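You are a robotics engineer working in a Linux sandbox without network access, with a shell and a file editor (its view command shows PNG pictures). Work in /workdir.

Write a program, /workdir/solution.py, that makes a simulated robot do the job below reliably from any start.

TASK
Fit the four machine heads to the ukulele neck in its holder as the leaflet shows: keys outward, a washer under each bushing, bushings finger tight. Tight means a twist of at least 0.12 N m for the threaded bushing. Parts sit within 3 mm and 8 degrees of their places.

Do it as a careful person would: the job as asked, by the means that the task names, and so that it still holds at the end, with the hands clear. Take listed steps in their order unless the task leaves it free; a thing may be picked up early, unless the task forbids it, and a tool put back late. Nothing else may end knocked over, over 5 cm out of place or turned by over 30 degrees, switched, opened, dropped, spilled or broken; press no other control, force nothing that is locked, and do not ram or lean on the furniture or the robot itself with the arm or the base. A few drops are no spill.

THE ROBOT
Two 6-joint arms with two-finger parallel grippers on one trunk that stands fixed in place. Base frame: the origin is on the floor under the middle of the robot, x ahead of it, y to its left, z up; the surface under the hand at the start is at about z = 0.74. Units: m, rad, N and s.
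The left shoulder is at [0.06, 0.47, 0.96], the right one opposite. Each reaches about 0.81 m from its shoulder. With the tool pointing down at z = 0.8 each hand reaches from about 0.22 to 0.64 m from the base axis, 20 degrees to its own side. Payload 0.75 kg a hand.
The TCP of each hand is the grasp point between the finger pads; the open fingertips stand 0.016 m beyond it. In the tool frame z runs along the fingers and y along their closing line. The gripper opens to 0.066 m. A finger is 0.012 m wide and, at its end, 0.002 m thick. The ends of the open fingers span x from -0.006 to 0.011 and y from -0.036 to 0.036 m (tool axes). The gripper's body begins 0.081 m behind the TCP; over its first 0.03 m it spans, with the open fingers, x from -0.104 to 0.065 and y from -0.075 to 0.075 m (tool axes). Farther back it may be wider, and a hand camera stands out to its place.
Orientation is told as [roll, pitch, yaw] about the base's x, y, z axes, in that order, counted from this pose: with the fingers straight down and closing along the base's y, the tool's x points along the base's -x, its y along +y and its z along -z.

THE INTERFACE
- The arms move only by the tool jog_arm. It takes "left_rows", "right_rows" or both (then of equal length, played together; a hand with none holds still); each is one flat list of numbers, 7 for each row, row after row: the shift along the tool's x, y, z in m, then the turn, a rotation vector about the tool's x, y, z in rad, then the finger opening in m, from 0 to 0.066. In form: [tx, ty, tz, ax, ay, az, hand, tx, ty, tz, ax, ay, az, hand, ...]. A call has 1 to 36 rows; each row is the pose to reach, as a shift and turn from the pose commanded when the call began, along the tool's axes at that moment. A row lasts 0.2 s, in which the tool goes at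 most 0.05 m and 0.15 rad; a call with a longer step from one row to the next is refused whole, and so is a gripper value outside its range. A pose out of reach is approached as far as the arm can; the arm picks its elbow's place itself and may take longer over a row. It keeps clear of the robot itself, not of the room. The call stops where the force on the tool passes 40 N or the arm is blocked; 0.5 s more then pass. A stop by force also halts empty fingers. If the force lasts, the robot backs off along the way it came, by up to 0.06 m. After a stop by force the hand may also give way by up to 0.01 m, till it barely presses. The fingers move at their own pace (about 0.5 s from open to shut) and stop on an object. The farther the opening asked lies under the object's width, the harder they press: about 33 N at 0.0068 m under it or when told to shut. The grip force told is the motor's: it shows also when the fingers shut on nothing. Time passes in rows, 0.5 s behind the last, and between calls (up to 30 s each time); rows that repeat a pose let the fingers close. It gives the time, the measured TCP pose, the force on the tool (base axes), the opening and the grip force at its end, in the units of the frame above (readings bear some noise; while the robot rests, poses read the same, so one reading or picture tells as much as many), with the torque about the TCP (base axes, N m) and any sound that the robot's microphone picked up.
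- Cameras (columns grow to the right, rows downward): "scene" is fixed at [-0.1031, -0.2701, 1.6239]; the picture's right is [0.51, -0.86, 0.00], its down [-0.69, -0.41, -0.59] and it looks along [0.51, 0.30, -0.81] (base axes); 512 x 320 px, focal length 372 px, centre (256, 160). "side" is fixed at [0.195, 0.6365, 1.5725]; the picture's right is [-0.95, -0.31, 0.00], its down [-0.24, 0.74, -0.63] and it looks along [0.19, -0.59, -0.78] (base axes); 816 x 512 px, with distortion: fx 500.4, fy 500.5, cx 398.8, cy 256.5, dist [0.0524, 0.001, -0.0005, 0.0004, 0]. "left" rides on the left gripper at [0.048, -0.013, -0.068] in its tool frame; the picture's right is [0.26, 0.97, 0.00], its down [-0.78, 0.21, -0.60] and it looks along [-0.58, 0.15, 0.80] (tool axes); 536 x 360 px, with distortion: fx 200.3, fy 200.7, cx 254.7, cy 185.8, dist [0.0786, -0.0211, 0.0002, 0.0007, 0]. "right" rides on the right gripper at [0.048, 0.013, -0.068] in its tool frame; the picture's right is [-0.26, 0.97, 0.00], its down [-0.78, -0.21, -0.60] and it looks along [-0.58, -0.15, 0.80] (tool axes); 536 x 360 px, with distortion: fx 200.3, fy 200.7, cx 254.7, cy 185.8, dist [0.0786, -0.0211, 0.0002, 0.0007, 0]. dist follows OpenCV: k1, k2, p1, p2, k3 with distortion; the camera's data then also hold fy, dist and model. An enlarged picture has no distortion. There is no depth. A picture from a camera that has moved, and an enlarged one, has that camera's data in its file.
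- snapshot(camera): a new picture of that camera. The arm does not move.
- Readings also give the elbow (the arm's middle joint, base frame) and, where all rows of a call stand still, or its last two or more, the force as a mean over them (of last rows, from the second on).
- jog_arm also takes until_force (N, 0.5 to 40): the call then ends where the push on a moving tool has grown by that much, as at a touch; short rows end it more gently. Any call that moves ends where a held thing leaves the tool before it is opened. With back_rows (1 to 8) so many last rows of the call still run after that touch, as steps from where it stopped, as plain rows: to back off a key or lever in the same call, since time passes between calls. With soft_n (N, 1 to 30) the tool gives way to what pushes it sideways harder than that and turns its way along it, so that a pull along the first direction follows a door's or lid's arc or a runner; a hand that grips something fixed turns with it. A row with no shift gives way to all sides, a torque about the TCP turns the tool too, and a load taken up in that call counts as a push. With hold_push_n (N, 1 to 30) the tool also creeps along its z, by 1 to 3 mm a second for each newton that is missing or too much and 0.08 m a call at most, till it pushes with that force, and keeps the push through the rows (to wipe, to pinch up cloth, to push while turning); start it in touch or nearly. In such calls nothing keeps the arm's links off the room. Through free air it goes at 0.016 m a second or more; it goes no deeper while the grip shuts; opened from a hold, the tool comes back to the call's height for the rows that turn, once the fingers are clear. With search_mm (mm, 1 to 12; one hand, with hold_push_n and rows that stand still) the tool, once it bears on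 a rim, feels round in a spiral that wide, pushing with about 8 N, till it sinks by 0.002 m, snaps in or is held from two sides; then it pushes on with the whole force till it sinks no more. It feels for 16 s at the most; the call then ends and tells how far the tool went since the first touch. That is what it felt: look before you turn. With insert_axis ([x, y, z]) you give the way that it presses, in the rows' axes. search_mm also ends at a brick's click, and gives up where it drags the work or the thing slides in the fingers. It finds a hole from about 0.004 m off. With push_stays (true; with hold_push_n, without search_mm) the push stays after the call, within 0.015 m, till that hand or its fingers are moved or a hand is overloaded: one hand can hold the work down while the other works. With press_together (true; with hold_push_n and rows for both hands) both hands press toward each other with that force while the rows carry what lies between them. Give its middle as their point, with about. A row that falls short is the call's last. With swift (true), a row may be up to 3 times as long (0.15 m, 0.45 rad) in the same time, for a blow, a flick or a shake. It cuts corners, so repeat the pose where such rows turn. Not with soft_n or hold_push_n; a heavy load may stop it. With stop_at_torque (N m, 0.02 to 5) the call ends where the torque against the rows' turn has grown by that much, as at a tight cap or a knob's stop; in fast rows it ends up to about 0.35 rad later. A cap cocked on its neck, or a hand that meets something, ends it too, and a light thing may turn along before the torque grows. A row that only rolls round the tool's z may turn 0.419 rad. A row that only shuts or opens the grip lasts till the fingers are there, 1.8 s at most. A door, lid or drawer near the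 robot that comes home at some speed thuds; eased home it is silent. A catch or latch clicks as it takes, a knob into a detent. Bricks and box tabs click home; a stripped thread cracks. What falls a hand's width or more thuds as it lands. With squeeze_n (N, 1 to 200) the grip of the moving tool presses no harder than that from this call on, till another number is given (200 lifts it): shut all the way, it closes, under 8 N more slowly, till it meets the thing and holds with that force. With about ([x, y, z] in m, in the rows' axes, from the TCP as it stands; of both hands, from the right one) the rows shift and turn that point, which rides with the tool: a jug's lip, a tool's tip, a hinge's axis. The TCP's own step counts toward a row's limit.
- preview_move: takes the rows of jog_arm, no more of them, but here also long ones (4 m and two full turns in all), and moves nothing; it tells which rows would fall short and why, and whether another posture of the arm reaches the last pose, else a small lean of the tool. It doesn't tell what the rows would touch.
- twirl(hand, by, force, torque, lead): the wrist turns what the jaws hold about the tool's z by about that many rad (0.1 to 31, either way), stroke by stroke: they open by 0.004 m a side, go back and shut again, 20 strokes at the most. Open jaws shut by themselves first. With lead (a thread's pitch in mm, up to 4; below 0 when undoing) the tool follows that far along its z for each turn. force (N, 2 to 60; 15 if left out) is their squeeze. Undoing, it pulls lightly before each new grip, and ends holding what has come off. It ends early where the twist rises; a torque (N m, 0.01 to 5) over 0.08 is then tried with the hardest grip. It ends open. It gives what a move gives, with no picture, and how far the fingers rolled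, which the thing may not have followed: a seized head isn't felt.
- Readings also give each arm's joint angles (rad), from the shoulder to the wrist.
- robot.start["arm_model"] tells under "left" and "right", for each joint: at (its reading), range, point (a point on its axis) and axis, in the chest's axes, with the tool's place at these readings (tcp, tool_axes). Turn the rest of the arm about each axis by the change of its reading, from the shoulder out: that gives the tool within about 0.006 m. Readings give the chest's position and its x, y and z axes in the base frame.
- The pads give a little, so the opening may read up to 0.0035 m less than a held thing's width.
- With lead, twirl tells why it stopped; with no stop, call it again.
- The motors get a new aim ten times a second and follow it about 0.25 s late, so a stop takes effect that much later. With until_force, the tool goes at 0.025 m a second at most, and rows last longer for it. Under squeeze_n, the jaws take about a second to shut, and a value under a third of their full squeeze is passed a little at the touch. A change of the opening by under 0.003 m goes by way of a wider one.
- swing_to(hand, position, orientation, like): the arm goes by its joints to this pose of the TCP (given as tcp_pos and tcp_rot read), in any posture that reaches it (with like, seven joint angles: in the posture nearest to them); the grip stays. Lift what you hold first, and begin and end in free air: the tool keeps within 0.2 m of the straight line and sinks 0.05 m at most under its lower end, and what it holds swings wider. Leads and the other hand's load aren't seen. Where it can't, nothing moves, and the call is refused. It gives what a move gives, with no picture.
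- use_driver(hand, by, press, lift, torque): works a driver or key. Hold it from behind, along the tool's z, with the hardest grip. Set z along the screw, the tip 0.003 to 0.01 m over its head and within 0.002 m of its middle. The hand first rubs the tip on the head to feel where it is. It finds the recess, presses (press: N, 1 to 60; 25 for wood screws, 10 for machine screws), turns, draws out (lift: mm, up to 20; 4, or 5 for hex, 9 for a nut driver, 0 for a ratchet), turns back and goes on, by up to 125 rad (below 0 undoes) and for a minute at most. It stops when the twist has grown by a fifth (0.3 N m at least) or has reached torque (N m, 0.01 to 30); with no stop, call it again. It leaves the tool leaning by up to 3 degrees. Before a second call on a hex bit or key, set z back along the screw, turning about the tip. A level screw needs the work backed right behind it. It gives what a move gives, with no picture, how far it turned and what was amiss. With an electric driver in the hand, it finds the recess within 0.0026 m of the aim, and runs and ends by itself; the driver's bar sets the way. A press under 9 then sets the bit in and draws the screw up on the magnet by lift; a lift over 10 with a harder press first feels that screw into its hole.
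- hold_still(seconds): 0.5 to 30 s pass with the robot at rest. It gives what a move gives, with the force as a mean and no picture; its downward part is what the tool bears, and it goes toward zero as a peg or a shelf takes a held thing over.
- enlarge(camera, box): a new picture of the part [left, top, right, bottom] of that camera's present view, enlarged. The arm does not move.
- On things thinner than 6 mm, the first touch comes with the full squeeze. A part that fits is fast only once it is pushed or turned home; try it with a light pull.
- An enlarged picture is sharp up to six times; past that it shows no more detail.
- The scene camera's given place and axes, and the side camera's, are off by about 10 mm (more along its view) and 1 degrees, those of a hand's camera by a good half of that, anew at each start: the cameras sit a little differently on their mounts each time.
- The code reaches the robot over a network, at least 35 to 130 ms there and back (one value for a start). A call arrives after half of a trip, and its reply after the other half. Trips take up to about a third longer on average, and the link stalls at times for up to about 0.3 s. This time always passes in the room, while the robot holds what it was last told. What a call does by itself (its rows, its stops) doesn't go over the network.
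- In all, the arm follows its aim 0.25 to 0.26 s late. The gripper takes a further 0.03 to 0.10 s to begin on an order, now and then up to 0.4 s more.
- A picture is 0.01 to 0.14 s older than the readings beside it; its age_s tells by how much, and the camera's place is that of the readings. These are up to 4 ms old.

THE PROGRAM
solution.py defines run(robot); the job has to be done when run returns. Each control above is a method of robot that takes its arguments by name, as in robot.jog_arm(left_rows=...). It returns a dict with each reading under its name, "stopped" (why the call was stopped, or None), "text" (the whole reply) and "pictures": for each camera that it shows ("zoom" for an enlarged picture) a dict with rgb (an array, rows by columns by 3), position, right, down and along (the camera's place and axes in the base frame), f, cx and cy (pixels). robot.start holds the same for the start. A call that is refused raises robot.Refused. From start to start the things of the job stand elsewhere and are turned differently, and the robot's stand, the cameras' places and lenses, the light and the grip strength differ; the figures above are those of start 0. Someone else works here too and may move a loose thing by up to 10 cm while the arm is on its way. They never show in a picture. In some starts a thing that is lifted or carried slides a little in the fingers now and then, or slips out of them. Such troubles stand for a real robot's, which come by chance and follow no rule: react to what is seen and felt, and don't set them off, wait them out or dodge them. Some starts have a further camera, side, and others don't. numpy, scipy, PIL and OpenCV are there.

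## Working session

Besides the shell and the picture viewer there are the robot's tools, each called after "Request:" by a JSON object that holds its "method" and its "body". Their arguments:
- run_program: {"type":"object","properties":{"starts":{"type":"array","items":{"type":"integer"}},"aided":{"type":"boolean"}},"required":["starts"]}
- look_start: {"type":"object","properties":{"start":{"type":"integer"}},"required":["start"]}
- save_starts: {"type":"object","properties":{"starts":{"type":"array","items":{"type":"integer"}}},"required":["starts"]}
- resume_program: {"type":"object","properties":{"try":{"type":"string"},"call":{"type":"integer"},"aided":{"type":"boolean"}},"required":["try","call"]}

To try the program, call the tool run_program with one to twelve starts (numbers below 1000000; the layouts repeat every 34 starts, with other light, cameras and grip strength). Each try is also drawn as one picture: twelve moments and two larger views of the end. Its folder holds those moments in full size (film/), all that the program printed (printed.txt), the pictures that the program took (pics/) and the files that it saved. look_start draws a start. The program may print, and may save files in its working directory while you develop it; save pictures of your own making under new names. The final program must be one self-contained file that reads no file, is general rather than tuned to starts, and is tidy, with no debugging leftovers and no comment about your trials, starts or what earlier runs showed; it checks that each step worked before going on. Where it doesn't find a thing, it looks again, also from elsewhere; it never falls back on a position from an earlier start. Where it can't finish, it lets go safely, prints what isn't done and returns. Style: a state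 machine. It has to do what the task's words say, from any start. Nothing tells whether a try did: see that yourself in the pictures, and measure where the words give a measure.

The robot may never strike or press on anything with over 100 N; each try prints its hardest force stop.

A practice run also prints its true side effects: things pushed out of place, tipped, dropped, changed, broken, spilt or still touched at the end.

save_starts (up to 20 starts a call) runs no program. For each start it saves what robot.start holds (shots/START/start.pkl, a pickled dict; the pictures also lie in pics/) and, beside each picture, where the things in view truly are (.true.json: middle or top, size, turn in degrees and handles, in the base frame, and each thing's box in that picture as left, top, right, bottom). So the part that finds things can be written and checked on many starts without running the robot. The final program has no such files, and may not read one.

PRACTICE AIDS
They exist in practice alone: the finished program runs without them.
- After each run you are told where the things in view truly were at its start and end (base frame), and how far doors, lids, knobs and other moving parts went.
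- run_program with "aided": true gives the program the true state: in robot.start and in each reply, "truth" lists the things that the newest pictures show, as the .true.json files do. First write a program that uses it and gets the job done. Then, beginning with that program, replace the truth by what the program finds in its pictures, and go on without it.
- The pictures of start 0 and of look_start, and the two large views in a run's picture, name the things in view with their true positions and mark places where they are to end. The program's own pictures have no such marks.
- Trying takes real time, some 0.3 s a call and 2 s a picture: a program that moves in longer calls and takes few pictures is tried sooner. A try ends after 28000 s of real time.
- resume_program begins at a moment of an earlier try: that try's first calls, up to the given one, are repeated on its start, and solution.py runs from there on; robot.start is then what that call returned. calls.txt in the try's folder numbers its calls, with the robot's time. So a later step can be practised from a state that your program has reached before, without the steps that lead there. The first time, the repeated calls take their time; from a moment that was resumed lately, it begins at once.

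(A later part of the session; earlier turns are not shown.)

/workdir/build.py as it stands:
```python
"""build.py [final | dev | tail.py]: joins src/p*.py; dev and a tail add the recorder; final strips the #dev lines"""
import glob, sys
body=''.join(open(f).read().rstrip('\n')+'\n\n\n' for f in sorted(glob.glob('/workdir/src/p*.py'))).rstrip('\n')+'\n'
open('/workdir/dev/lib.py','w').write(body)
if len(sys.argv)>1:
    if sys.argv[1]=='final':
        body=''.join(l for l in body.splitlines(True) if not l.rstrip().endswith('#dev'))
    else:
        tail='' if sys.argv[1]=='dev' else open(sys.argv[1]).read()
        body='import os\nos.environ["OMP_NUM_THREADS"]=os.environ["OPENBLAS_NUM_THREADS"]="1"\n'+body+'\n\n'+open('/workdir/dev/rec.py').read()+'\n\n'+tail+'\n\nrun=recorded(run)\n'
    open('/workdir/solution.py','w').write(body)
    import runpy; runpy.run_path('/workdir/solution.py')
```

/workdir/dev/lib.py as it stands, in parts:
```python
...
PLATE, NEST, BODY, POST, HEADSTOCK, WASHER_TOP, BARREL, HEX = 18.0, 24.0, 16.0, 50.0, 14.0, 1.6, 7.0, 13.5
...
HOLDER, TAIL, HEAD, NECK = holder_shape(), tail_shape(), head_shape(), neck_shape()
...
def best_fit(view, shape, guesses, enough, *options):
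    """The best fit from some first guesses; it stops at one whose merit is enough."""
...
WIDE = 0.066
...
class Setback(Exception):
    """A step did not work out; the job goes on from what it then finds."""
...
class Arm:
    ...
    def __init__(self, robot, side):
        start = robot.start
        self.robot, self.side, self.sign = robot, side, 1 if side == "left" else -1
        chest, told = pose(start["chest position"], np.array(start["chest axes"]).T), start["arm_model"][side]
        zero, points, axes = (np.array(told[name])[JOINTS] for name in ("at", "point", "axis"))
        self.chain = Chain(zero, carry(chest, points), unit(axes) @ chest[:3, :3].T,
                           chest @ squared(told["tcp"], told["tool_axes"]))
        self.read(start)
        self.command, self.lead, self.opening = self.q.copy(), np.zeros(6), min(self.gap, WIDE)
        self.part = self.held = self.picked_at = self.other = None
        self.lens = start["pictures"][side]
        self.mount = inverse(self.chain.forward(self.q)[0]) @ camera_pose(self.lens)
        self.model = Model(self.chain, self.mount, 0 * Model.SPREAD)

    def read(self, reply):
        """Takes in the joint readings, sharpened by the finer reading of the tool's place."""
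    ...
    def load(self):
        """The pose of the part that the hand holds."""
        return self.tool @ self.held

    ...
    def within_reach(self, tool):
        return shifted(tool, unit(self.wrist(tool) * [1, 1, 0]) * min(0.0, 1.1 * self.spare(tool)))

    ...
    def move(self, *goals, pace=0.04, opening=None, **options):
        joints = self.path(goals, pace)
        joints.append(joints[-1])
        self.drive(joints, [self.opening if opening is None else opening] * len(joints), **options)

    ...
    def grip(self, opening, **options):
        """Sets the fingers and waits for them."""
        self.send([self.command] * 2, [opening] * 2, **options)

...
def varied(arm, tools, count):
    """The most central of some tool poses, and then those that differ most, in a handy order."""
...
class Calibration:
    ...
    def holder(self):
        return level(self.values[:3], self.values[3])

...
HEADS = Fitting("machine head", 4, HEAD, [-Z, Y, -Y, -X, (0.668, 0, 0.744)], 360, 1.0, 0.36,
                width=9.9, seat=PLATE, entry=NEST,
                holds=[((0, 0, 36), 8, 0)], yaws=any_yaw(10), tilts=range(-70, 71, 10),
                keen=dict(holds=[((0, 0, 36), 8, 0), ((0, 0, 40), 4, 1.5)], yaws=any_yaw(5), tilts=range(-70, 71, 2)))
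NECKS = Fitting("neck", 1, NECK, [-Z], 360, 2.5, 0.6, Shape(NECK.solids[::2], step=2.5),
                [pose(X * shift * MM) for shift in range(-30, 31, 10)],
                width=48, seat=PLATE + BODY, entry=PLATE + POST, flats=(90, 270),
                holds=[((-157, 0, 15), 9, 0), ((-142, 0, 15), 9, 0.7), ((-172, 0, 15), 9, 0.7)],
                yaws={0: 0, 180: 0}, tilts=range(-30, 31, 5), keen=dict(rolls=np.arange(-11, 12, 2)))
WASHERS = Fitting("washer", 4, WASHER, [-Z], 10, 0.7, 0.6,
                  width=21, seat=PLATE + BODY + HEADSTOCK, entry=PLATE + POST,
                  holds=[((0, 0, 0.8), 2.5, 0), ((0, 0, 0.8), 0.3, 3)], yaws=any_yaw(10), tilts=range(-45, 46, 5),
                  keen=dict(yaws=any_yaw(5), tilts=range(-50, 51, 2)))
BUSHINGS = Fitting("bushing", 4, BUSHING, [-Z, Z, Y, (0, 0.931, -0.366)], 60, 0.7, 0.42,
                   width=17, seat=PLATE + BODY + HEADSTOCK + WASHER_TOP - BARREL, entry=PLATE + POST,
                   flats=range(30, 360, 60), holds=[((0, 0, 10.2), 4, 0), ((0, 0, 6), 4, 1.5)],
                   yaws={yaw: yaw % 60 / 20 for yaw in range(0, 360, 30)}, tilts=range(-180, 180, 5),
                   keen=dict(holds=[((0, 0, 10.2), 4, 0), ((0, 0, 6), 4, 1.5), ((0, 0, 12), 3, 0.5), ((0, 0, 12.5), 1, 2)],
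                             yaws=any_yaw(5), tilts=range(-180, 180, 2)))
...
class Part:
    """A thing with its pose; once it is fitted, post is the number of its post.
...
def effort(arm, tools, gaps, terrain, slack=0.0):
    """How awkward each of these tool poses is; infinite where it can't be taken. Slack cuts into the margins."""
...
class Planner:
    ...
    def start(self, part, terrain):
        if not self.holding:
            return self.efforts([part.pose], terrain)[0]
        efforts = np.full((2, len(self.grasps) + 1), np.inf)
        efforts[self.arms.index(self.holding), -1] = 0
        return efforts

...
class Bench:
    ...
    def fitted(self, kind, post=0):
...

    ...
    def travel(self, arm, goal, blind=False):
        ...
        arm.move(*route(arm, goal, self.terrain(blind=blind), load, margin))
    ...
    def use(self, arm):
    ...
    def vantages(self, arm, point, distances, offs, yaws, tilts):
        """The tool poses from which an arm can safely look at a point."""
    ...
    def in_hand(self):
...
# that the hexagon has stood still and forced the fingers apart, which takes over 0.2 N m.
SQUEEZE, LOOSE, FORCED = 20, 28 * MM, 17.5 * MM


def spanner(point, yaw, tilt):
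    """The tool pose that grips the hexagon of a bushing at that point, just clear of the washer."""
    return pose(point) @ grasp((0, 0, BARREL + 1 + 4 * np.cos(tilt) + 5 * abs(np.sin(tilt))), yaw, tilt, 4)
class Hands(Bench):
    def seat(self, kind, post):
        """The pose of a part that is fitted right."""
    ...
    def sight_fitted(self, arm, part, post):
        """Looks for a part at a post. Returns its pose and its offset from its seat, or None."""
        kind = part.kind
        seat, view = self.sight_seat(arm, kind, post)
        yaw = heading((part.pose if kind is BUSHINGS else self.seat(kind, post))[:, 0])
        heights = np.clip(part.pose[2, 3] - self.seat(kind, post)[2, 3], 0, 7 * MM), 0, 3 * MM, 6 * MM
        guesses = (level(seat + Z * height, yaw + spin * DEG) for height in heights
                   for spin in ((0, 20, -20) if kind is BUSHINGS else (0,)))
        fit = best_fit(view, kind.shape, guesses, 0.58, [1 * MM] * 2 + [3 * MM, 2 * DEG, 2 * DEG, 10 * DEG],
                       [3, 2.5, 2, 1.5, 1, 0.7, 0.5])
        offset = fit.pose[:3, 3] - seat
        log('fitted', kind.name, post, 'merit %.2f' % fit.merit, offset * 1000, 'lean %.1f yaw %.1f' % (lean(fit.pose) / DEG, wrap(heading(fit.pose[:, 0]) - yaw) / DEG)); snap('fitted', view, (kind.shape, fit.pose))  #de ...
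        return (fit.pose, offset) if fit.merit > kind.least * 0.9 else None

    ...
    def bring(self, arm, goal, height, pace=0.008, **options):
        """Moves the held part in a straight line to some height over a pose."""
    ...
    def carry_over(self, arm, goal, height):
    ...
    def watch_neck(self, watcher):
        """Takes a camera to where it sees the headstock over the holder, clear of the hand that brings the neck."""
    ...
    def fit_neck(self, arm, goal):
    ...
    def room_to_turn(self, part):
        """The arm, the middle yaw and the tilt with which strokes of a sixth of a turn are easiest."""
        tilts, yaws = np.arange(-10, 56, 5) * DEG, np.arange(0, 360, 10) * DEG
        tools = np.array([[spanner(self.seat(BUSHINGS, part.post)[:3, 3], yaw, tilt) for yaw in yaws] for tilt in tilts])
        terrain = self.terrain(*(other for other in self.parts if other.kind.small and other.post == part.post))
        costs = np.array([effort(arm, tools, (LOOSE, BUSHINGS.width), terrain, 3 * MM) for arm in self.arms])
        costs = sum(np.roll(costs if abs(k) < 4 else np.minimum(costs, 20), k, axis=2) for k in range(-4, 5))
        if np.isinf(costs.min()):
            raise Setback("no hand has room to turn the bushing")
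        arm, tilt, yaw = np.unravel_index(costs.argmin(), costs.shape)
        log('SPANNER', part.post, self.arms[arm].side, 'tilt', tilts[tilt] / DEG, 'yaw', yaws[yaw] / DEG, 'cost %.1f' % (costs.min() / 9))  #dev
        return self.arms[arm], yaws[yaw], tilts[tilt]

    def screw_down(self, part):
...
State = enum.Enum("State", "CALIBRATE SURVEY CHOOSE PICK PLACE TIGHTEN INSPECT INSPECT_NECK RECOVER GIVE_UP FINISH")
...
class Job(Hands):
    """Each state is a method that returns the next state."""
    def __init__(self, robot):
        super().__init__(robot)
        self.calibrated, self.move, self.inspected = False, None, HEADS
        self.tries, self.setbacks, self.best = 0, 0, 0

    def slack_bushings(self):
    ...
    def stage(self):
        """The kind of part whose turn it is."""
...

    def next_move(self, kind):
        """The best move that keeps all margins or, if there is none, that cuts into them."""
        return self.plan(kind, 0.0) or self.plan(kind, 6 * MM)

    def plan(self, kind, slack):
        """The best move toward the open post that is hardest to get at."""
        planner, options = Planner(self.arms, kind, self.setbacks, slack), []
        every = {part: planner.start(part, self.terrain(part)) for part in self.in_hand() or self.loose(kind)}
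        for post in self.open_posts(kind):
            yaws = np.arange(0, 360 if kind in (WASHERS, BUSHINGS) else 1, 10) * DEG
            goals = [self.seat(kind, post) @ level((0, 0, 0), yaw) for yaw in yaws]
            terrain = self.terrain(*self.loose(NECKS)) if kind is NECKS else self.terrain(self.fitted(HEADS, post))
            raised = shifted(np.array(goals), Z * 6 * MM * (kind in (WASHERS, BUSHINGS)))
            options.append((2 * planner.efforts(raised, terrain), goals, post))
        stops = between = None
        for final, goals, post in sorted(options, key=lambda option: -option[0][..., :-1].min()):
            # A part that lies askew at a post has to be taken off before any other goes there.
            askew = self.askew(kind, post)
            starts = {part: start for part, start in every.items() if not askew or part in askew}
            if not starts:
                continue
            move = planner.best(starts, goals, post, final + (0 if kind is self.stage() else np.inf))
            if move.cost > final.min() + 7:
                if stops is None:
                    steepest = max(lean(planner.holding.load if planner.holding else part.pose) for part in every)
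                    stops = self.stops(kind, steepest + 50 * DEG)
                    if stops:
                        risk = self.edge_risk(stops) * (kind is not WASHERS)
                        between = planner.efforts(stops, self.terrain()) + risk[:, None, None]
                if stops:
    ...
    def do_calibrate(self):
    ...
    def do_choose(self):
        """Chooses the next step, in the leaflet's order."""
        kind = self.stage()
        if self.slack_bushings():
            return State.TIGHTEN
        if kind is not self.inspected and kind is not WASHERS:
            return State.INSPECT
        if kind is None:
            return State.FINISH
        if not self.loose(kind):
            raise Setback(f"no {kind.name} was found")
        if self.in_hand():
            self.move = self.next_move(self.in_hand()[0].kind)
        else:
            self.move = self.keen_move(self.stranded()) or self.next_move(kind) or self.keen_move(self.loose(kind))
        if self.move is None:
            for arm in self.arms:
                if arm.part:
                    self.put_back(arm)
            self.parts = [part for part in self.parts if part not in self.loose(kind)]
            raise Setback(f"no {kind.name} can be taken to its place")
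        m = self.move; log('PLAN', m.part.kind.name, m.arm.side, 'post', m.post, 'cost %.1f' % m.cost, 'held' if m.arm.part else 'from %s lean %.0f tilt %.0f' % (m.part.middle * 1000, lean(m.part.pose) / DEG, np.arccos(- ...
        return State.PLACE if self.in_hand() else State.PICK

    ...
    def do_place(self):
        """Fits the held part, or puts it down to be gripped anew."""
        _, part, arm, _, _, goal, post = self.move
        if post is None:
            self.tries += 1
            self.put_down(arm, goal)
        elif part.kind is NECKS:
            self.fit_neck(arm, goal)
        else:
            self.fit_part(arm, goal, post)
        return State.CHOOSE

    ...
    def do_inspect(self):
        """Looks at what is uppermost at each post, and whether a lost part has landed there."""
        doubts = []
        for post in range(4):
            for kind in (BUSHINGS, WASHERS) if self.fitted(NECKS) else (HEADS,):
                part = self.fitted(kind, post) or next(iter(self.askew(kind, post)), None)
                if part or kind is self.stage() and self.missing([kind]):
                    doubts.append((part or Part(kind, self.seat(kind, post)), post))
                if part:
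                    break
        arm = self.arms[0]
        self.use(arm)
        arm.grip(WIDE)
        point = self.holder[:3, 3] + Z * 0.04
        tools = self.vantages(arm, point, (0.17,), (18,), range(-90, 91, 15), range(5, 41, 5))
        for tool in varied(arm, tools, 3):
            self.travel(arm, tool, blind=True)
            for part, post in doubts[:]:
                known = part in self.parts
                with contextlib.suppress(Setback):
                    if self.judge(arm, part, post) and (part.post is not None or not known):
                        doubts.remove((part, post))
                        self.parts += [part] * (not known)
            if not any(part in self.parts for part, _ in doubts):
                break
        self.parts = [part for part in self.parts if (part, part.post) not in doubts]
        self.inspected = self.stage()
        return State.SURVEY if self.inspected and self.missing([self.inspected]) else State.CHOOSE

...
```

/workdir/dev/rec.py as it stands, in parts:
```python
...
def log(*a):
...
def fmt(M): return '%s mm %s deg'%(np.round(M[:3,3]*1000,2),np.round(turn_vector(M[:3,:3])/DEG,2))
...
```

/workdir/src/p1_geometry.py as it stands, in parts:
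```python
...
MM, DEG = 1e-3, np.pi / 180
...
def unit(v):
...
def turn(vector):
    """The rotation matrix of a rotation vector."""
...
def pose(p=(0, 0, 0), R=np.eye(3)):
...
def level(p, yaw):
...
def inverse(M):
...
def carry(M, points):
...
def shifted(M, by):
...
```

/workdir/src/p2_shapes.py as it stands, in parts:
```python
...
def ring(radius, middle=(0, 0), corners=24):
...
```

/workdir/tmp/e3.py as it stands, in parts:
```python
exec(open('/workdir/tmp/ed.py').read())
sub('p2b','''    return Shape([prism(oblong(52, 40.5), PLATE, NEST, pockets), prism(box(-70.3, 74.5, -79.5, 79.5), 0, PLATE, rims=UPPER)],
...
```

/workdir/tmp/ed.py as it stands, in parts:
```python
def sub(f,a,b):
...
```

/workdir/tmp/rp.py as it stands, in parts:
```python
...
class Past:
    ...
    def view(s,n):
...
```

```bash
cd /workdir && cp -r src src_ctx12 && cat > tmp/e1.py <<'E'
exec(open('/workdir/tmp/ed.py').read())
sub('p8','''        fit = best_fit(view, kind.shape, guesses, 0.58, [1 * MM] * 2 + [3 * MM, 2 * DEG, 2 * DEG, 10 * DEG],
                       [3, 2.5, 2, 1.5, 1, 0.7, 0.5])
        offset = fit.pose[:3, 3] - seat
''','''        options = 0.58, [1 * MM] * 2 + [3 * MM, 2 * DEG, 2 * DEG, 10 * DEG], [3, 2.5, 2, 1.5, 1, 0.7, 0.5]
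        fit = best_fit(view, kind.shape, guesses, *options)
        if kind is HEADS:
            tipped = best_fit(view, HEAD, level(seat, yaw) @ ON_ONE_RIM, *options)
            log('  upright %.2f' % fit.merit, fmt(inverse(level(seat, yaw)) @ fit.pose), 'tipped %.2f' % tipped.merit, fmt(inverse(level(seat, yaw)) @ tipped.pose), 'slant %.0f' % (np.arccos(unit(view.camera[:3, 3] - seat - Z * 0.016)[2]) / DEG))  #dev
            fit = tipped if tipped.merit > fit.merit + 0.06 else fit
            # A picture tells little of a head's distance, so it is taken to be where its ray passes the pocket's axis.
            ray, weights = unit(view.camera[:3, 3] - carry(fit.pose, Z * BODY * MM)), np.array([1, 1, 1 / 16])
            fit.pose = shifted(fit.pose, ray * ((seat - fit.pose[:3, 3]) * weights @ ray) / (ray * weights @ ray + 0.1))
        offset = fit.pose[:3, 3] - seat
''')
sub('p8','''SQUEEZE, LOOSE, FORCED = 20, 28 * MM, 17.5 * MM
''','''SQUEEZE, LOOSE, FORCED = 20, 28 * MM, 17.5 * MM
# The poses, from its seat, of a head that hangs on one rim of its pocket.
ON_ONE_RIM = np.array([pose(np.array([x, y, 3]) * MM, turn(np.array([12 * y, -15 * x, 0]) * DEG))
                       for x, y in ring(1, corners=4)])
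''')
sub('p8','''        tilts, yaws = np.arange(-10, 56, 5) * DEG, np.arange(0, 360, 10) * DEG
''','''        tilts, yaws = np.arange(-10, 56, 2.5) * DEG, np.arange(0, 360, 10) * DEG
''')
sub('p8','''        costs = np.array([effort(arm, tools, (LOOSE, BUSHINGS.width), terrain, 3 * MM) for arm in self.arms])
        costs = sum(np.roll(costs if abs(k) < 4 else np.minimum(costs, 20), k, axis=2) for k in range(-4, 5))
        if np.isinf(costs.min()):
            raise Setback("no hand has room to turn the bushing")
        arm, tilt, yaw = np.unravel_index(costs.argmin(), costs.shape)
        log('SPANNER', part.post, self.arms[arm].side, 'tilt', tilts[tilt] / DEG, 'yaw', yaws[yaw] / DEG, 'cost %.1f' % (costs.min() / 9))  #dev
        return self.arms[arm], yaws[yaw], tilts[tilt]
''','''        for slack in np.arange(3, 12, 2) * MM:
            costs = np.array([effort(arm, tools, (LOOSE, BUSHINGS.width), terrain, slack) for arm in self.arms])
            costs = sum(np.roll(costs if abs(k) < 4 else np.minimum(costs, 20), k, axis=2) for k in range(-4, 5))
            if np.isfinite(costs.min()):
                arm, tilt, yaw = np.unravel_index(costs.argmin(), costs.shape)
                log('SPANNER', part.post, self.arms[arm].side, 'tilt', tilts[tilt] / DEG, 'yaw', yaws[yaw] / DEG, 'cost %.1f' % (costs.min() / 9), 'slack', slack / MM)  #dev
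                return self.arms[arm], yaws[yaw], tilts[tilt]
        raise Setback("no hand has room to turn the bushing")
''')
sub('p8','''        self.tries, self.setbacks, self.best = 0, 0, 0
''','''        self.tries, self.setbacks, self.best, self.neck_tries = 0, 0, 0, 0
''')
sub('p8','''    def next_move(self, kind):
        """The best move that keeps all margins or, if there is none, that cuts into them."""
        return self.plan(kind, 0.0) or self.plan(kind, 6 * MM)
''','''    def inspection_due(self):
        """Whether what is fitted has to be looked over before the next part goes on."""
        return self.stage() not in (self.inspected, WASHERS)

    def next_move(self, kind):
        """The best move that keeps all margins or, if there is none, that cuts into them."""
        return self.plan(kind, 0.0) or self.plan(kind, 6 * MM) or self.plan(kind, 9 * MM)
''')
sub('p8','''        stops = between = None
''','''        stops, between, its_turn = None, None, kind is self.stage() and not self.inspection_due()
''')
sub('p8','''final + (0 if kind is self.stage() else np.inf))''','''final + (0 if its_turn else np.inf))''')
sub('p8','''        if kind is not self.inspected and kind is not WASHERS:
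            return State.INSPECT
''','''        if self.neck_tries > 1 and any(part.kind is NECKS for part in self.in_hand()):
            # A neck that won't go on is put aside, for another look at the heads.
            self.neck_tries, self.inspected = 0, HEADS
        if self.inspection_due() and not self.in_hand():
            return State.INSPECT
''')
sub('p8','''            self.fit_neck(arm, goal)
        else:''','''            self.neck_tries += 1
            self.fit_neck(arm, goal)
        else:''')
sub('p8','''        point = self.holder[:3, 3] + Z * 0.04
        tools = self.vantages(arm, point, (0.17,), (18,), range(-90, 91, 15), range(5, 41, 5))
''','''        # Only a slanting view shows whether a head is down in its pocket.
        tilts = range(5 if self.fitted(NECKS) else 30, 41, 5)
        tools = self.vantages(arm, self.holder[:3, 3] + Z * 0.04, (0.17,), (18,), range(-90, 91, 15), tilts)
''')
E
python3 tmp/e1.py && python3 build.py && grep -n "def ring" -A4 src/p2_shapes.py; grep -n "def shifted" -A6 src/p1_geometry.py; cat dev/fake.py | sed -n 1,200p
```

```text
6:def ring(radius, middle=(0, 0), corners=24):
7-    angles = np.arange(corners) * 2 * np.pi / corners
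8-    return np.c_[np.cos(angles), np.sin(angles)] * radius * (1 + (4 / corners ** 2) * (corners > 6)) + middle
9-
10-
90:def shifted(M, by):
91-    M = M.copy()
92-    M[..., :3, 3] += by
93-    return M
94-
95-
96-def turned(M, R, about):
"""dry run of the logic: python3 dev/fake.py [-v] [-d seed] layouts..."""
import os,sys
os.environ["OMP_NUM_THREADS"]=os.environ["OPENBLAS_NUM_THREADS"]="1"
sys.path[:0]=['/workdir/tmp']
exec(compile(open('/workdir/dev/lib.py').read(),'/workdir/dev/lib.py','exec')); exec(open('/workdir/dev/rec.py').read())
from lay import things
snap=lambda *a:None
HOLD,LEAF=pickle.load(open('/workdir/tmp/holders2.pkl','rb'))
class World:
    class Refused(Exception): pass
    def __init__(w,s,seed):
        w.start=pickle.load(open('/workdir/shots/%d/start.pkl'%s,'rb')); w.n=0; w.time=0; w.pics=0; w.last=w.start; w.rng=np.random.default_rng(seed+s); w.trouble=seed
        w.arms={k:Arm(w,k) for k in('left','right')}; w.H=HOLD[s]; w.L=level(w.H[:3,3]+[.17,.1,0],-np.pi/2); w.P=[]; w.hits={}
        for a in w.arms.values(): a.aim=a.q.copy(); a.cmd=a.chain.forward(a.q)[0]; a.turning=None
        for t in things(s):
            c=np.array([*t['centre'][:2],.74]); y=t['yaw']*DEG; n=t['name']
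            if n=='machine head': w.P.append(Part(HEADS,level(c,y+np.pi/2)@pose((-.0168,0,0))))
            if n=='washer': w.P.append(Part(WASHERS,level(c+Z*0.018,0)))
            if n=='threaded bushing':
                M=level(c+Z*(t['foot_top_z'][0]-.74)*(t['tilt']==0),y+30*DEG)@BUSHINGS.rests[{0:0,180:1,90:2}[int(round(t['tilt']/90)*90)]]; w.P.append(Part(BUSHINGS,M))
            if 'neck' in n: w.P.append(Part(NECKS,level(c,y)@pose((0.156,0,0))))
            if n=='washer board': w.P.append(Part(BOARDS,level(c,y)))
            if n=='leaflet' and c[1]<.4: w.L=level(c,y)@pose((0,-.088,0))
        w.L=LEAF.get(s,w.L)
        if SHIFT is not None:
            d=np.r_[np.array(SHIFT)*MM-w.H[:2,3],0]; w.H=shifted(w.H,d); w.L=shifted(w.L,d)
            for p in w.P: p.pose=shifted(p.pose,d)
            def bad(p): return p.kind in (HEADS,BUSHINGS) and (p.middle[0]<.2 or min(norm(p.middle[:2]-[.06,y]) for y in (.47,-.47))>.71)
            for p in w.P:
                rest=p.pose
                while bad(p):
                    M=level(w.H[:3,3]+[w.rng.uniform(-.24,.15),w.rng.uniform(-.33,0),0],w.rng.uniform(0,7))@p.kind.rests[0]; T=w.terrain(p)
                    if T.above(carry(M,p.kind.shape.points),T.coarse).min()>-1e-3: p.pose=M
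    def terrain(w,*out): return Terrain(.74,[(PLATFORM,np.eye(4)),(HOLDER.solids+TAIL.solids,w.H),(LEAFLET_STEPS,w.L)]+[p.body for p in w.P if p not in out])
    def seat(w,kind,post): return w.H@(pose(Z*kind.seat) if kind is NECKS else pose((*POSTS[post]*MM,kind.seat)))
    def drop(w,p):
        for post in range(p.kind.count):
            S=w.seat(p.kind,post)
            if norm((p.pose-S)[:2,3])<.003 and lean(p.pose)<.1: p.pose=level(S[:3,3]+Z*.006*(p.kind is BUSHINGS),heading(p.pose[:,0])); p.post=post; return
        rest=min(p.kind.rests,key=lambda r:abs(lean(r)-lean(p.pose))); R=swing(p.pose[:3,:3]@(p.kind.like(rest,p.pose) if 0 else rest)[2,:3],Z) if lean(rest)<.1 or lean(rest)>3 else np.eye(3)
        p.pose=turned(p.pose,R,p.middle); T=w.terrain(p); pts=carry(p.pose,p.kind.shape.points); p.pose=shifted(p.pose,-Z*T.above(pts,T.heights).min())
    def scatter(w,p,at):
        T=w.terrain(p)
        for k in range(300):
            M=level(np.r_[at[:2]+w.rng.uniform(-1,1,2)*(.05+k/3000),.74],w.rng.uniform(0,7) if p.kind.small else heading(p.pose[:,0]))@p.kind.rests[w.rng.integers(len(p.kind.rests))]
            if M[0,3]>.22 and T.above(carry(M,p.kind.shape.points),T.medium).min()>-1e-3: p.pose=M; log('** scattered',p.kind.name,p.middle*1000,lean(M)/DEG); return
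    def jog_arm(w,left_rows=None,right_rows=None,**o):
        side='left' if left_rows else 'right'; a=w.arms[side]; rows=np.reshape(left_rows or right_rows,(-1,7)); assert 1<=len(rows)<=36; w.n+=1; w.time+=.2*len(rows)+.6; O=B=a.cmd; stop=None; text=''; had=a.part
        other=[b for b in w.arms.values() if b is not a][0]
        T=w.terrain(a.part,*[p for p in w.P if p.kind.small and norm(p.middle[:2]-carry(a.tool,PAD)[:2])<.02])
        for r in rows:
            M=O@nudge(r[:6]); d=six(inverse(B)@M); B=M
            if norm(d[:3])>.05 or norm(d[3:])>.15 or not 0<=r[6]<=.066: raise w.Refused('row too long')
            a.aim=a.chain.solve(M,a.aim); a.cmd=M; e=norm(a.chain.error(a.aim,M)[0][:3])
            if e>.003: text+='short by %.4f m '%e
            before=a.tool; a.q=np.clip(a.q,a.aim-TRAIL,a.aim+TRAIL); tool=a.tool; w.sh=max(getattr(w,"sh",0),a.q[1]); w.wp=min(getattr(w,"wp",9),a.q[4])
            if r[6]>.002:
                if a.part: p=a.part; a.part=None; w.drop(p)
                a.gap=r[6]; a.turning=None
            elif a.gap>.002 and not a.part and not a.turning:
                pad=carry(tool,PAD); a.gap=0
                for p in w.P:
                    if p.kind is not BOARDS and not a.turning and not a.part and not (p.post is not None and any(o.post is not None and FITTINGS.index(o.kind)>FITTINGS.index(p.kind) and (o.post==p.post or o.kind is NECKS) for o in w.P)) and norm(carry(p.pose,p.kind.grasps[::7]@np.r_[PAD,1]@np.eye(4)[:,:3])-pad).min()<.0075:
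                        a.gap=p.kind.width-.001
                        if p.kind is BUSHINGS and p.post is not None: a.turning=p; a.slip=0
                        else:
                            if p.kind is BUSHINGS and max((p.pose[:3,:3]@f)@tool[:3,1] for f in p.kind.flats)<np.cos(22*DEG): a.gap=.0185
                            elif p.kind is BUSHINGS: p.pose=turned(p.pose,swing(max((p.pose[:3,:3]@f for f in p.kind.flats),key=tool[:3,1].dot),tool[:3,1]),pad)
                            a.part=p; a.held=inverse(tool)@p.pose; p.post=None
            if a.turning:
                p=a.turning; d=turn_vector(tool[:3,:3]@before[:3,:3].T)[2]
                if p.pose[2,3]>w.seat(BUSHINGS,0)[2,3]: p.pose=shifted(turned(p.pose,turn(Z*d),p.middle),Z*d/2/np.pi*MM)
                else: a.slip+=d; a.gap=.0196*np.cos(abs(wrap(a.slip-30*DEG,60*DEG)))-.0006; p.tight=True
            if a.part:
                a.part.pose=tool@a.held
                if w.trouble and a.part.pose[2,3]>.8 and w.rng.random()<.0015: p=a.part; a.part=None; a.gap=0; w.scatter(p,p.pose[:3,3]); stop='slipped out'; break
                if w.trouble and w.rng.random()<.003: a.held=turned(a.held,turn(Y*w.rng.normal()*(.2 if a.part.kind.small else .02)),PAD); log('** slid')
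            if a.part: T=w.terrain(a.part,*[p for p in w.P if p.kind.small and norm(p.middle[:2]-carry(a.tool,PAD)[:2])<.02]) if r is rows[0] or a.part is not had else T; had=a.part
            room=min(T.room(tool,P,T.heights) for P in hand_points(round(float(a.gap),3)))
            if a.part and norm((a.part.pose-w.H)[:2,3])>.05: room=min(room,T.room(a.part.pose,a.part.kind.shape.points[::5],T.heights)+.003)
            if room<-.0015: w.hits[w.n]=round(room*1000,1); log('** HIT',side,room*1000,tool[:3,3])
            near=norm(carry(tool,hand_points(.03)[1][::5])[:,None]-carry(other.tool,hand_points(.03)[1][::5])).min()
            if near<.03: w.hits[w.n]='hands %.0f'%(near*1000)
        r=dict(stopped=stop,text=text,time=w.time)
        for k,b in w.arms.items():
            R=b.tool[:3,:3]@DOWN; r.update({k+'_tcp_pos':b.tool[:3,3],k+'_tcp_rot':[np.arctan2(R[2,1],R[2,2]),-np.arcsin(R[2,0]),np.arctan2(R[1,0],R[0,0])],k+'_joint angles':np.insert(b.q,2,0),k+'_finger_gap':b.gap,k+'_torque':[0,0,0]})
        w.last=r; return r
    def enlarge(w,camera,box):
        L=w.arms[camera].lens; k=536/(box[2]-box[0]); w.pics+=1; w.n+=1
        return dict(pictures=dict(zoom=dict(rgb=np.zeros((357,536,3),np.uint8),f=L['f']*k,cx=(L['cx']-box[0])*k,cy=(L['cy']-box[1])*k)))
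class Fit:
    def __init__(f,views,shape,guess,spread,reaches,axes=None):
        shape=NECK if shape is HOLES else shape
        C=[W.H] if shape is HOLDER else [p.kind.like(p.pose,guess) for p in W.P if p.kind.shape is (HEAD if shape is POST_TOP else shape)]
        if shape is POST_TOP: C=[pose(M[:3,3]) for M in C]
        d=lambda M:norm(carry(M,shape.middle)-carry(guess,shape.middle))+norm(six(inverse(M)@guess)[3:])*min(shape.size,.05)/2
        M=min(C,key=d); ok=d(M)<reaches[0]*1.7*MM; f.pose=shifted(M,W.rng.normal(size=3)*1e-4) if ok else guess
        P=carry(f.pose,shape.points); share=views[0].shows(P).mean(); f.length=share*shape.lengths.sum()*.6; f.merit=f.quality=.8 if ok and share>.05 else .1
def spot(self,view,kind,middle,half,ground,floor=0):
    return [f for p in W.P if p.kind is kind and (abs((p.middle if kind.small else p.pose[:3,3])-middle)[:2]<half).all() for f in [kind.fit(view,p.pose)] if f.merit>.5]
Bench.spot=spot
if os.environ.get('MIS'):
    _jn,_j=Hands.judge_neck,Hands.judge; _done=set()
    def jn(self,watcher,part):
        r=_jn(self,watcher,part)
        if (id(W),0) not in _done:
            _done.add((id(W),0)); part.post=None; part.pose=shifted(part.pose,np.array([.003,.002,.003]))
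            if os.environ['MIS']=='2': self.parts.remove(part)
        return r
    def j(self,arm,part,post):
        r=_j(self,arm,part,post)
        if (id(W),part.kind) not in _done: _done.add((id(W),part.kind)); part.post=None; return r and os.environ['MIS']=='1'
        return r
    Hands.judge_neck,Hands.judge=jn,j
def calibrate(self): self.holder,self.leaflet=W.H,W.L
Bench.calibrate=calibrate
A=sys.argv[1:]; SHIFT=tuple(map(int,A.pop(A.index('-s')+1).split(','))) if '-s' in A else None; TAG='_%d_%d'%SHIFT if SHIFT else ''; seed=int(A.pop(A.index('-d')+1)) if '-d' in A else 0
for s in [int(a) for a in A if a.isdigit()] if __name__=='__main__' else []:
    W=_rec=World(s,seed); _log=open('/workdir/tmp/fake%d%s.txt'%(s,TAG),'w'); t=time.process_time(); print('==',s,TAG,flush=True)
    try: run(W)
    except Exception: traceback.print_exc(limit=-3)
    _log.close(); L=open('/workdir/tmp/fake%d%s.txt'%(s,TAG)).read()
    print("   sh %.3f wp %.2f"%(W.sh,W.wp),"calls",W.n,'pics',W.pics,'sim %.0f cpu %.0f'%(W.time,time.process_time()-t),'fitted',sum(p.post is not None for p in W.P),'tight',sum(p.tight for p in W.P),'relays',len(re.findall('] down',L)),'maxcost',max(map(float,re.findall(r'PLAN.*cost ([\d.]+)',L)),default=0),'spanner',re.findall(r'SPANNER \d (\w)\w+ tilt (-?\d+)',L),'hits',dict(list(W.hits.items())[:6]),flush=True)
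```

```bash
cd /workdir && python3 - <<'E'
s=open('dev/fake.py').read()
s=s.replace("def calibrate(self): self.holder","""if os.environ.get('SNAG'):
    _fn=Hands.fit_neck; _sn={}
    def fn(self,arm,goal):
        _sn[id(W)]=_sn.get(id(W),0)+1
        if _sn[id(W)]<=int(os.environ['SNAG']):
            self.carry_over(arm,goal,NECKS.entry+.025); self.bring(arm,goal,NECKS.entry+.01); self.watch_neck(arm.other); raise Setback('snag')
        return _fn(self,arm,goal)
    Hands.fit_neck=fn
def calibrate(self): self.holder""")
open('dev/fake.py','w').write(s)
E
(python3 dev/fake.py -s 560,23 5; python3 dev/fake.py -s 568,23 5; python3 dev/fake.py -s 575,23 5 ) > tmp/f1.txt 2>&1 &
SNAG=4 python3 dev/fake.py 9 3 12 > tmp/f2.txt 2>&1; wait; cat tmp/f1.txt tmp/f2.txt | cut -c1-260; grep -h SPANNER tmp/fake5_56*.txt tmp/fake5_575*.txt; grep "STATE\|PLAN" tmp/fake9.txt | sed -n '/PLAN neck/,/PLAN washer/p' | cut -c1-130 | head -60
```

```text
== 5 _560_23
Done: all parts are fitted and the bushings are tight.
   sh 1.113 wp 0.35 calls 1026 pics 223 sim 2157 cpu 41 fitted 13 tight 4 relays 5 maxcost 14.9 spanner [('r', '45'), ('l', '35'), ('r', '35'), ('l', '25')] hits {}
== 5 _568_23
Done: all parts are fitted and the bushings are tight.
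   sh 1.122 wp 0.29 calls 1020 pics 223 sim 2152 cpu 40 fitted 13 tight 4 relays 4 maxcost 15.9 spanner [('r', '47'), ('l', '40'), ('r', '40'), ('l', '25')] hits {}
== 5 _575_23
Done: all parts are fitted and the bushings are tight.
   sh 1.134 wp 0.23 calls 997 pics 220 sim 2262 cpu 41 fitted 13 tight 4 relays 3 maxcost 16.6 spanner [('r', '50'), ('l', '42'), ('r', '42'), ('l', '27')] hits {478: np.float64(-1.5), 481: np.float64(-1.7), 487: np.float64(-2.0), 490: np.float64(-2.1)}
== 9 
Place: snag.
Place: snag.
Place: snag.
Place: snag.
Done: all parts are fitted and the bushings are tight.
   sh 1.104 wp 0.47 calls 1121 pics 246 sim 1852 cpu 40 fitted 13 tight 4 relays 8 maxcost 11.0 spanner [('l', '22'), ('l', '14'), ('l', '12'), ('l', '2')] hits {}
== 3 
Place: snag.
Place: snag.
Choose: no neck can be taken to its place.
Place: snag.
Place: snag.
Choose: no neck can be taken to its place.
Done: all parts are fitted and the bushings are tight.
   sh 1.105 wp 0.39 calls 1142 pics 276 sim 1927 cpu 44 fitted 13 tight 4 relays 3 maxcost 17.6 spanner [('l', '14'), ('l', '0'), ('l', '7'), ('l', '5')] hits {}
== 12 
Place: snag.
Place: snag.
Choose: no neck can be taken to its place.
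Place: snag.
Place: snag.
Choose: no neck can be taken to its place.
Done: all parts are fitted and the bushings are tight.
   sh 1.137 wp 0.31 calls 1124 pics 263 sim 1855 cpu 45 fitted 13 tight 4 relays 5 maxcost 8.3 spanner [('l', '12'), ('l', '2'), ('l', '2'), ('l', '0')] hits {}
[390] SPANNER 0 right tilt 45.0 yaw 40.0 cost 6.7 slack 3.0
[564] SPANNER 2 left tilt 35.0 yaw 320.0 cost 1.8 slack 3.0
[722] SPANNER 1 right tilt 35.0 yaw 40.0 cost 1.8 slack 3.0
[880] SPANNER 3 left tilt 25.0 yaw 320.0 cost 0.9 slack 3.0
[384] SPANNER 0 right tilt 47.5 yaw 40.0 cost 7.8 slack 3.0
[558] SPANNER 2 left tilt 40.0 yaw 320.0 cost 2.3 slack 3.0
[716] SPANNER 1 right tilt 40.0 yaw 40.0 cost 2.1 slack 3.0
[874] SPANNER 3 left tilt 25.0 yaw 320.0 cost 1.0 slack 3.0
[361] SPANNER 0 right tilt 50.0 yaw 40.0 cost 9.1 slack 5.0
[535] SPANNER 2 left tilt 42.5 yaw 320.0 cost 2.7 slack 3.0
[693] SPANNER 1 right tilt 42.5 yaw 40.0 cost 2.4 slack 3.0
[851] SPANNER 3 left tilt 27.5 yaw 320.0 cost 1.1 slack 3.0
[181] PLAN neck left post 0 cost 0.4 from [339.91 211.78 753.68] lean 0 tilt 0 to [507.08  76.97 774.  ] lean 0
[181] STATE PICK time 253.20000000000013 cpu 11
[188] STATE CHOOSE time 262.60000000000014 cpu 11
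[188] PLAN neck left post 0 cost 0.3 held to [507.08  76.97 774.  ] lean 0
[188] STATE PLACE time 262.60000000000014 cpu 12
[192] STATE RECOVER time 272.8000000000001 cpu 12
[195] STATE CHOOSE time 275.2000000000001 cpu 12
[195] PLAN neck left post 0 cost 0.3 held to [507.08  76.97 774.  ] lean 0
[195] STATE PLACE time 275.2000000000001 cpu 12
[200] STATE RECOVER time 288.0000000000001 cpu 12
[203] STATE CHOOSE time 290.4000000000001 cpu 12
[203] PLAN neck left post None cost 7.9 held to [277.08  32.27 740.  ] lean 0
[203] STATE PLACE time 290.4000000000001 cpu 12
[213] STATE CHOOSE time 305.6000000000001 cpu 12
[213] STATE INSPECT time 305.6000000000001 cpu 12
[219] STATE CHOOSE time 311.4000000000001 cpu 12
[219] PLAN neck left post 0 cost 0.6 from [277.08 186.97 753.8 ] lean 0 tilt 5 to [507.08  76.97 774.  ] lean 0
[219] STATE PICK time 311.4000000000001 cpu 13
[226] STATE CHOOSE time 321.4000000000001 cpu 13
[226] PLAN neck left post 0 cost 0.4 held to [507.08  76.97 774.  ] lean 0
[226] STATE PLACE time 321.4000000000001 cpu 13
[230] STATE RECOVER time 332.20000000000005 cpu 13
[233] STATE CHOOSE time 334.6 cpu 13
[233] PLAN neck left post 0 cost 0.4 held to [507.08  76.97 774.  ] lean 0
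[233] STATE PLACE time 334.6 cpu 13
[238] STATE RECOVER time 347.40000000000003 cpu 13
[241] STATE CHOOSE time 349.8 cpu 13
[241] PLAN neck left post None cost 8.1 held to [277.08  32.27 740.  ] lean 0
[241] STATE PLACE time 349.8 cpu 14
[251] STATE CHOOSE time 365.0 cpu 14
[251] STATE INSPECT time 365.0 cpu 14
[257] STATE CHOOSE time 370.8 cpu 14
[257] PLAN neck left post 0 cost 1.5 from [277.08 186.97 753.8 ] lean 0 tilt 5 to [507.08  76.97 774.  ] lean 0
[257] STATE PICK time 370.8 cpu 14
[264] STATE CHOOSE time 380.8 cpu 15
[264] PLAN neck left post 0 cost 0.4 held to [507.08  76.97 774.  ] lean 0
[264] STATE PLACE time 380.8 cpu 15
[288] STATE CHOOSE time 404.8 cpu 15
[288] PLAN washer left post 0 cost 4.8 from [324.09 -91.9  758.79] lean 0 tilt 20 to [530.33  50.18 788.  ] lean 0
```

```bash
cd /workdir && python3 - <<'E'
import glob
p=sorted(int(f.split('/')[-1][:3]) for f in glob.glob('runs/039_start213/pics/*_zoom.png'))
c=[l.split()[0] for l in open('runs/039_start213/calls.txt') if 'enlarge' in l]
print(len(p),len(c)); m=dict(zip(p,c)); print({k:m[k] for k in (445,446,463,467,470,473,543,545,800)})
E
cat > tmp/tail_insp.py <<'E'
def run(robot):
    J=Job(robot)
    for arm in J.arms:
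        arm.move(arm.within_reach(shifted(arm.tool, Z * max(0.0, 0.95 - arm.tool[2, 3]))))
    J.do_calibrate()
    for post in range(4):
        p=Part(HEADS,J.seat(HEADS,post)); p.post=post; J.parts.append(p)
    arm=J.arms[0]; J.use(arm); arm.grip(WIDE)
    tools = J.vantages(arm, J.holder[:3, 3] + Z * 0.04, (0.17,), (18,), range(-90, 91, 15), range(30, 41, 5))
    for tool in varied(arm, tools, 5):
        J.travel(arm, tool, blind=True)
        log('VANTAGE',fmt(tool))
        for post in range(4):
            with contextlib.suppress(Setback): J.sight_fitted(arm,J.fitted(HEADS,post),post)
    J.do_calibrate=lambda: State.SURVEY
    J.calibrated=True
    old=J.do_place
    def place():
        s=old()
        return State.FINISH if J.fitted(NECKS) else s
    J.do_place=place
    J.run()
E
python3 build.py tmp/tail_insp.py
```

```text
183 183
{445: '401', 446: '402', 463: '418', 467: '422', 470: '425', 473: '428', 543: '496', 545: '498', 800: '746'}
```

Request:
{"method": "save_starts", "body": {"starts": [213]}}

```text
shots/213: start.pkl, pics/000_scene.true.json, pics/000_right.true.json, pics/000_left.true.json, pics/000_side.true.json
```

```bash
cd /workdir && python3 - <<'E'
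import pickle,numpy as np
s=pickle.load(open('shots/213/start.pkl','rb')); print(list(s))
def plain(x):
    if isinstance(x,dict): return {k:plain(v) for k,v in x.items()}
    if isinstance(x,(list,tuple,np.ndarray)): return [plain(v) for v in x]
    return x.item() if isinstance(x,np.generic) else x
d=plain({k:s[k] for k in ('arm_model','chest position','chest axes')})
t=open('tmp/tail_insp.py').read()
t=t.replace("    J=Job(robot)\n","""    l,r=robot.snapshot(camera='left'),robot.snapshot(camera='right')
    robot.start={**%r,**robot.start,**r,'pictures':{**l['pictures'],**r['pictures']}}
    J=Job(robot)
"""%d)
open('tmp/tail_insp.py','w').write(t)
E
python3 build.py tmp/tail_insp.py
```

```text
['stopped', 'text', 'time', 'left_tcp_pos', 'left_tcp_rot', 'left_force', 'left_torque', 'left_finger_gap', 'left_grasp_force', 'left_joint angles', 'left_elbow', 'right_tcp_pos', 'right_tcp_rot', 'right_force', 'right_torque', 'right_finger_gap', 'right_grasp_force', 'right_joint angles', 'right_elbow', 'chest position', 'chest axes', 'pictures', 'arm_model']
```

Request:
{"method": "resume_program", "body": {"try": "039_start213", "call": 425}}

```text
start 213: the program ran to its end; ended at 1013 s after 225 calls; force stops 0; side effects: none; picture: runs/041_start213/film.png
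truly, at the start (base frame, m): machine head middle [0.266, 0.068, 0.765], turned 180.0 degrees; machine head middle [0.462, -0.051, 0.765], turned 126.0 degrees; machine head middle [0.681, -0.184, 0.765], turned -112.0 degrees; machine head middle [0.581, -0.196, 0.765], turned 48.0 degrees; bass ukulele neck middle [0.34, 0.213, 0.754], turned -90.0 degrees; washer middle [0.324, -0.092, 0.759], turned -87.0 degrees; washer middle [0.326, -0.137, 0.759], turned -87.0 degrees; washer middle [0.329, -0.181, 0.759], turned -87.0 degrees; washer middle [0.331, -0.226, 0.759], turned -87.0 degrees; threaded bushing middle [0.483, -0.159, 0.747], turned 179.0 degrees; threaded bushing middle [0.423, 0.184, 0.747], turned -112.0 degrees; threaded bushing middle [0.275, -0.147, 0.747], turned 81.0 degrees; threaded bushing middle [0.41, 0.074, 0.747], turned -70.0 degrees; washer board middle [0.352, -0.158, 0.749], turned -87.0 degrees; leaflet middle [0.726, 0.143, 0.873], turned -92.0 degrees
truly, at the end (base frame, m): machine head middle [0.545, 0.043, 0.783], turned -89.0 degrees; machine head middle [0.465, 0.043, 0.783], turned 90.0 degrees; machine head middle [0.465, 0.097, 0.783], turned 90.0 degrees; machine head middle [0.545, 0.097, 0.783], turned -89.0 degrees; bass ukulele neck middle [0.506, 0.226, 0.788], turned -90.0 degrees; washer middle [0.324, -0.092, 0.759], turned -87.0 degrees; washer middle [0.326, -0.137, 0.759], turned -87.0 degrees; washer middle [0.329, -0.181, 0.759], turned -87.0 degrees; washer middle [0.331, -0.226, 0.759], turned -87.0 degrees; threaded bushing middle [0.483, -0.159, 0.747], turned 179.0 degrees; threaded bushing middle [0.423, 0.184, 0.747], turned -112.0 degrees; threaded bushing middle [0.275, -0.147, 0.747],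 turned 81.0 degrees; threaded bushing middle [0.41, 0.074, 0.747], turned -70.0 degrees; control knob middle [0.33, 0.55, 0.758], turned -90.0 degrees; control knob middle [0.4, 0.55, 0.758], turned -90.0 degrees; knob board middle [0.365, 0.585, 0.748], turned -90.0 degrees
Not done - washer: 4 not fitted; bushing: 4 not fitted.
```

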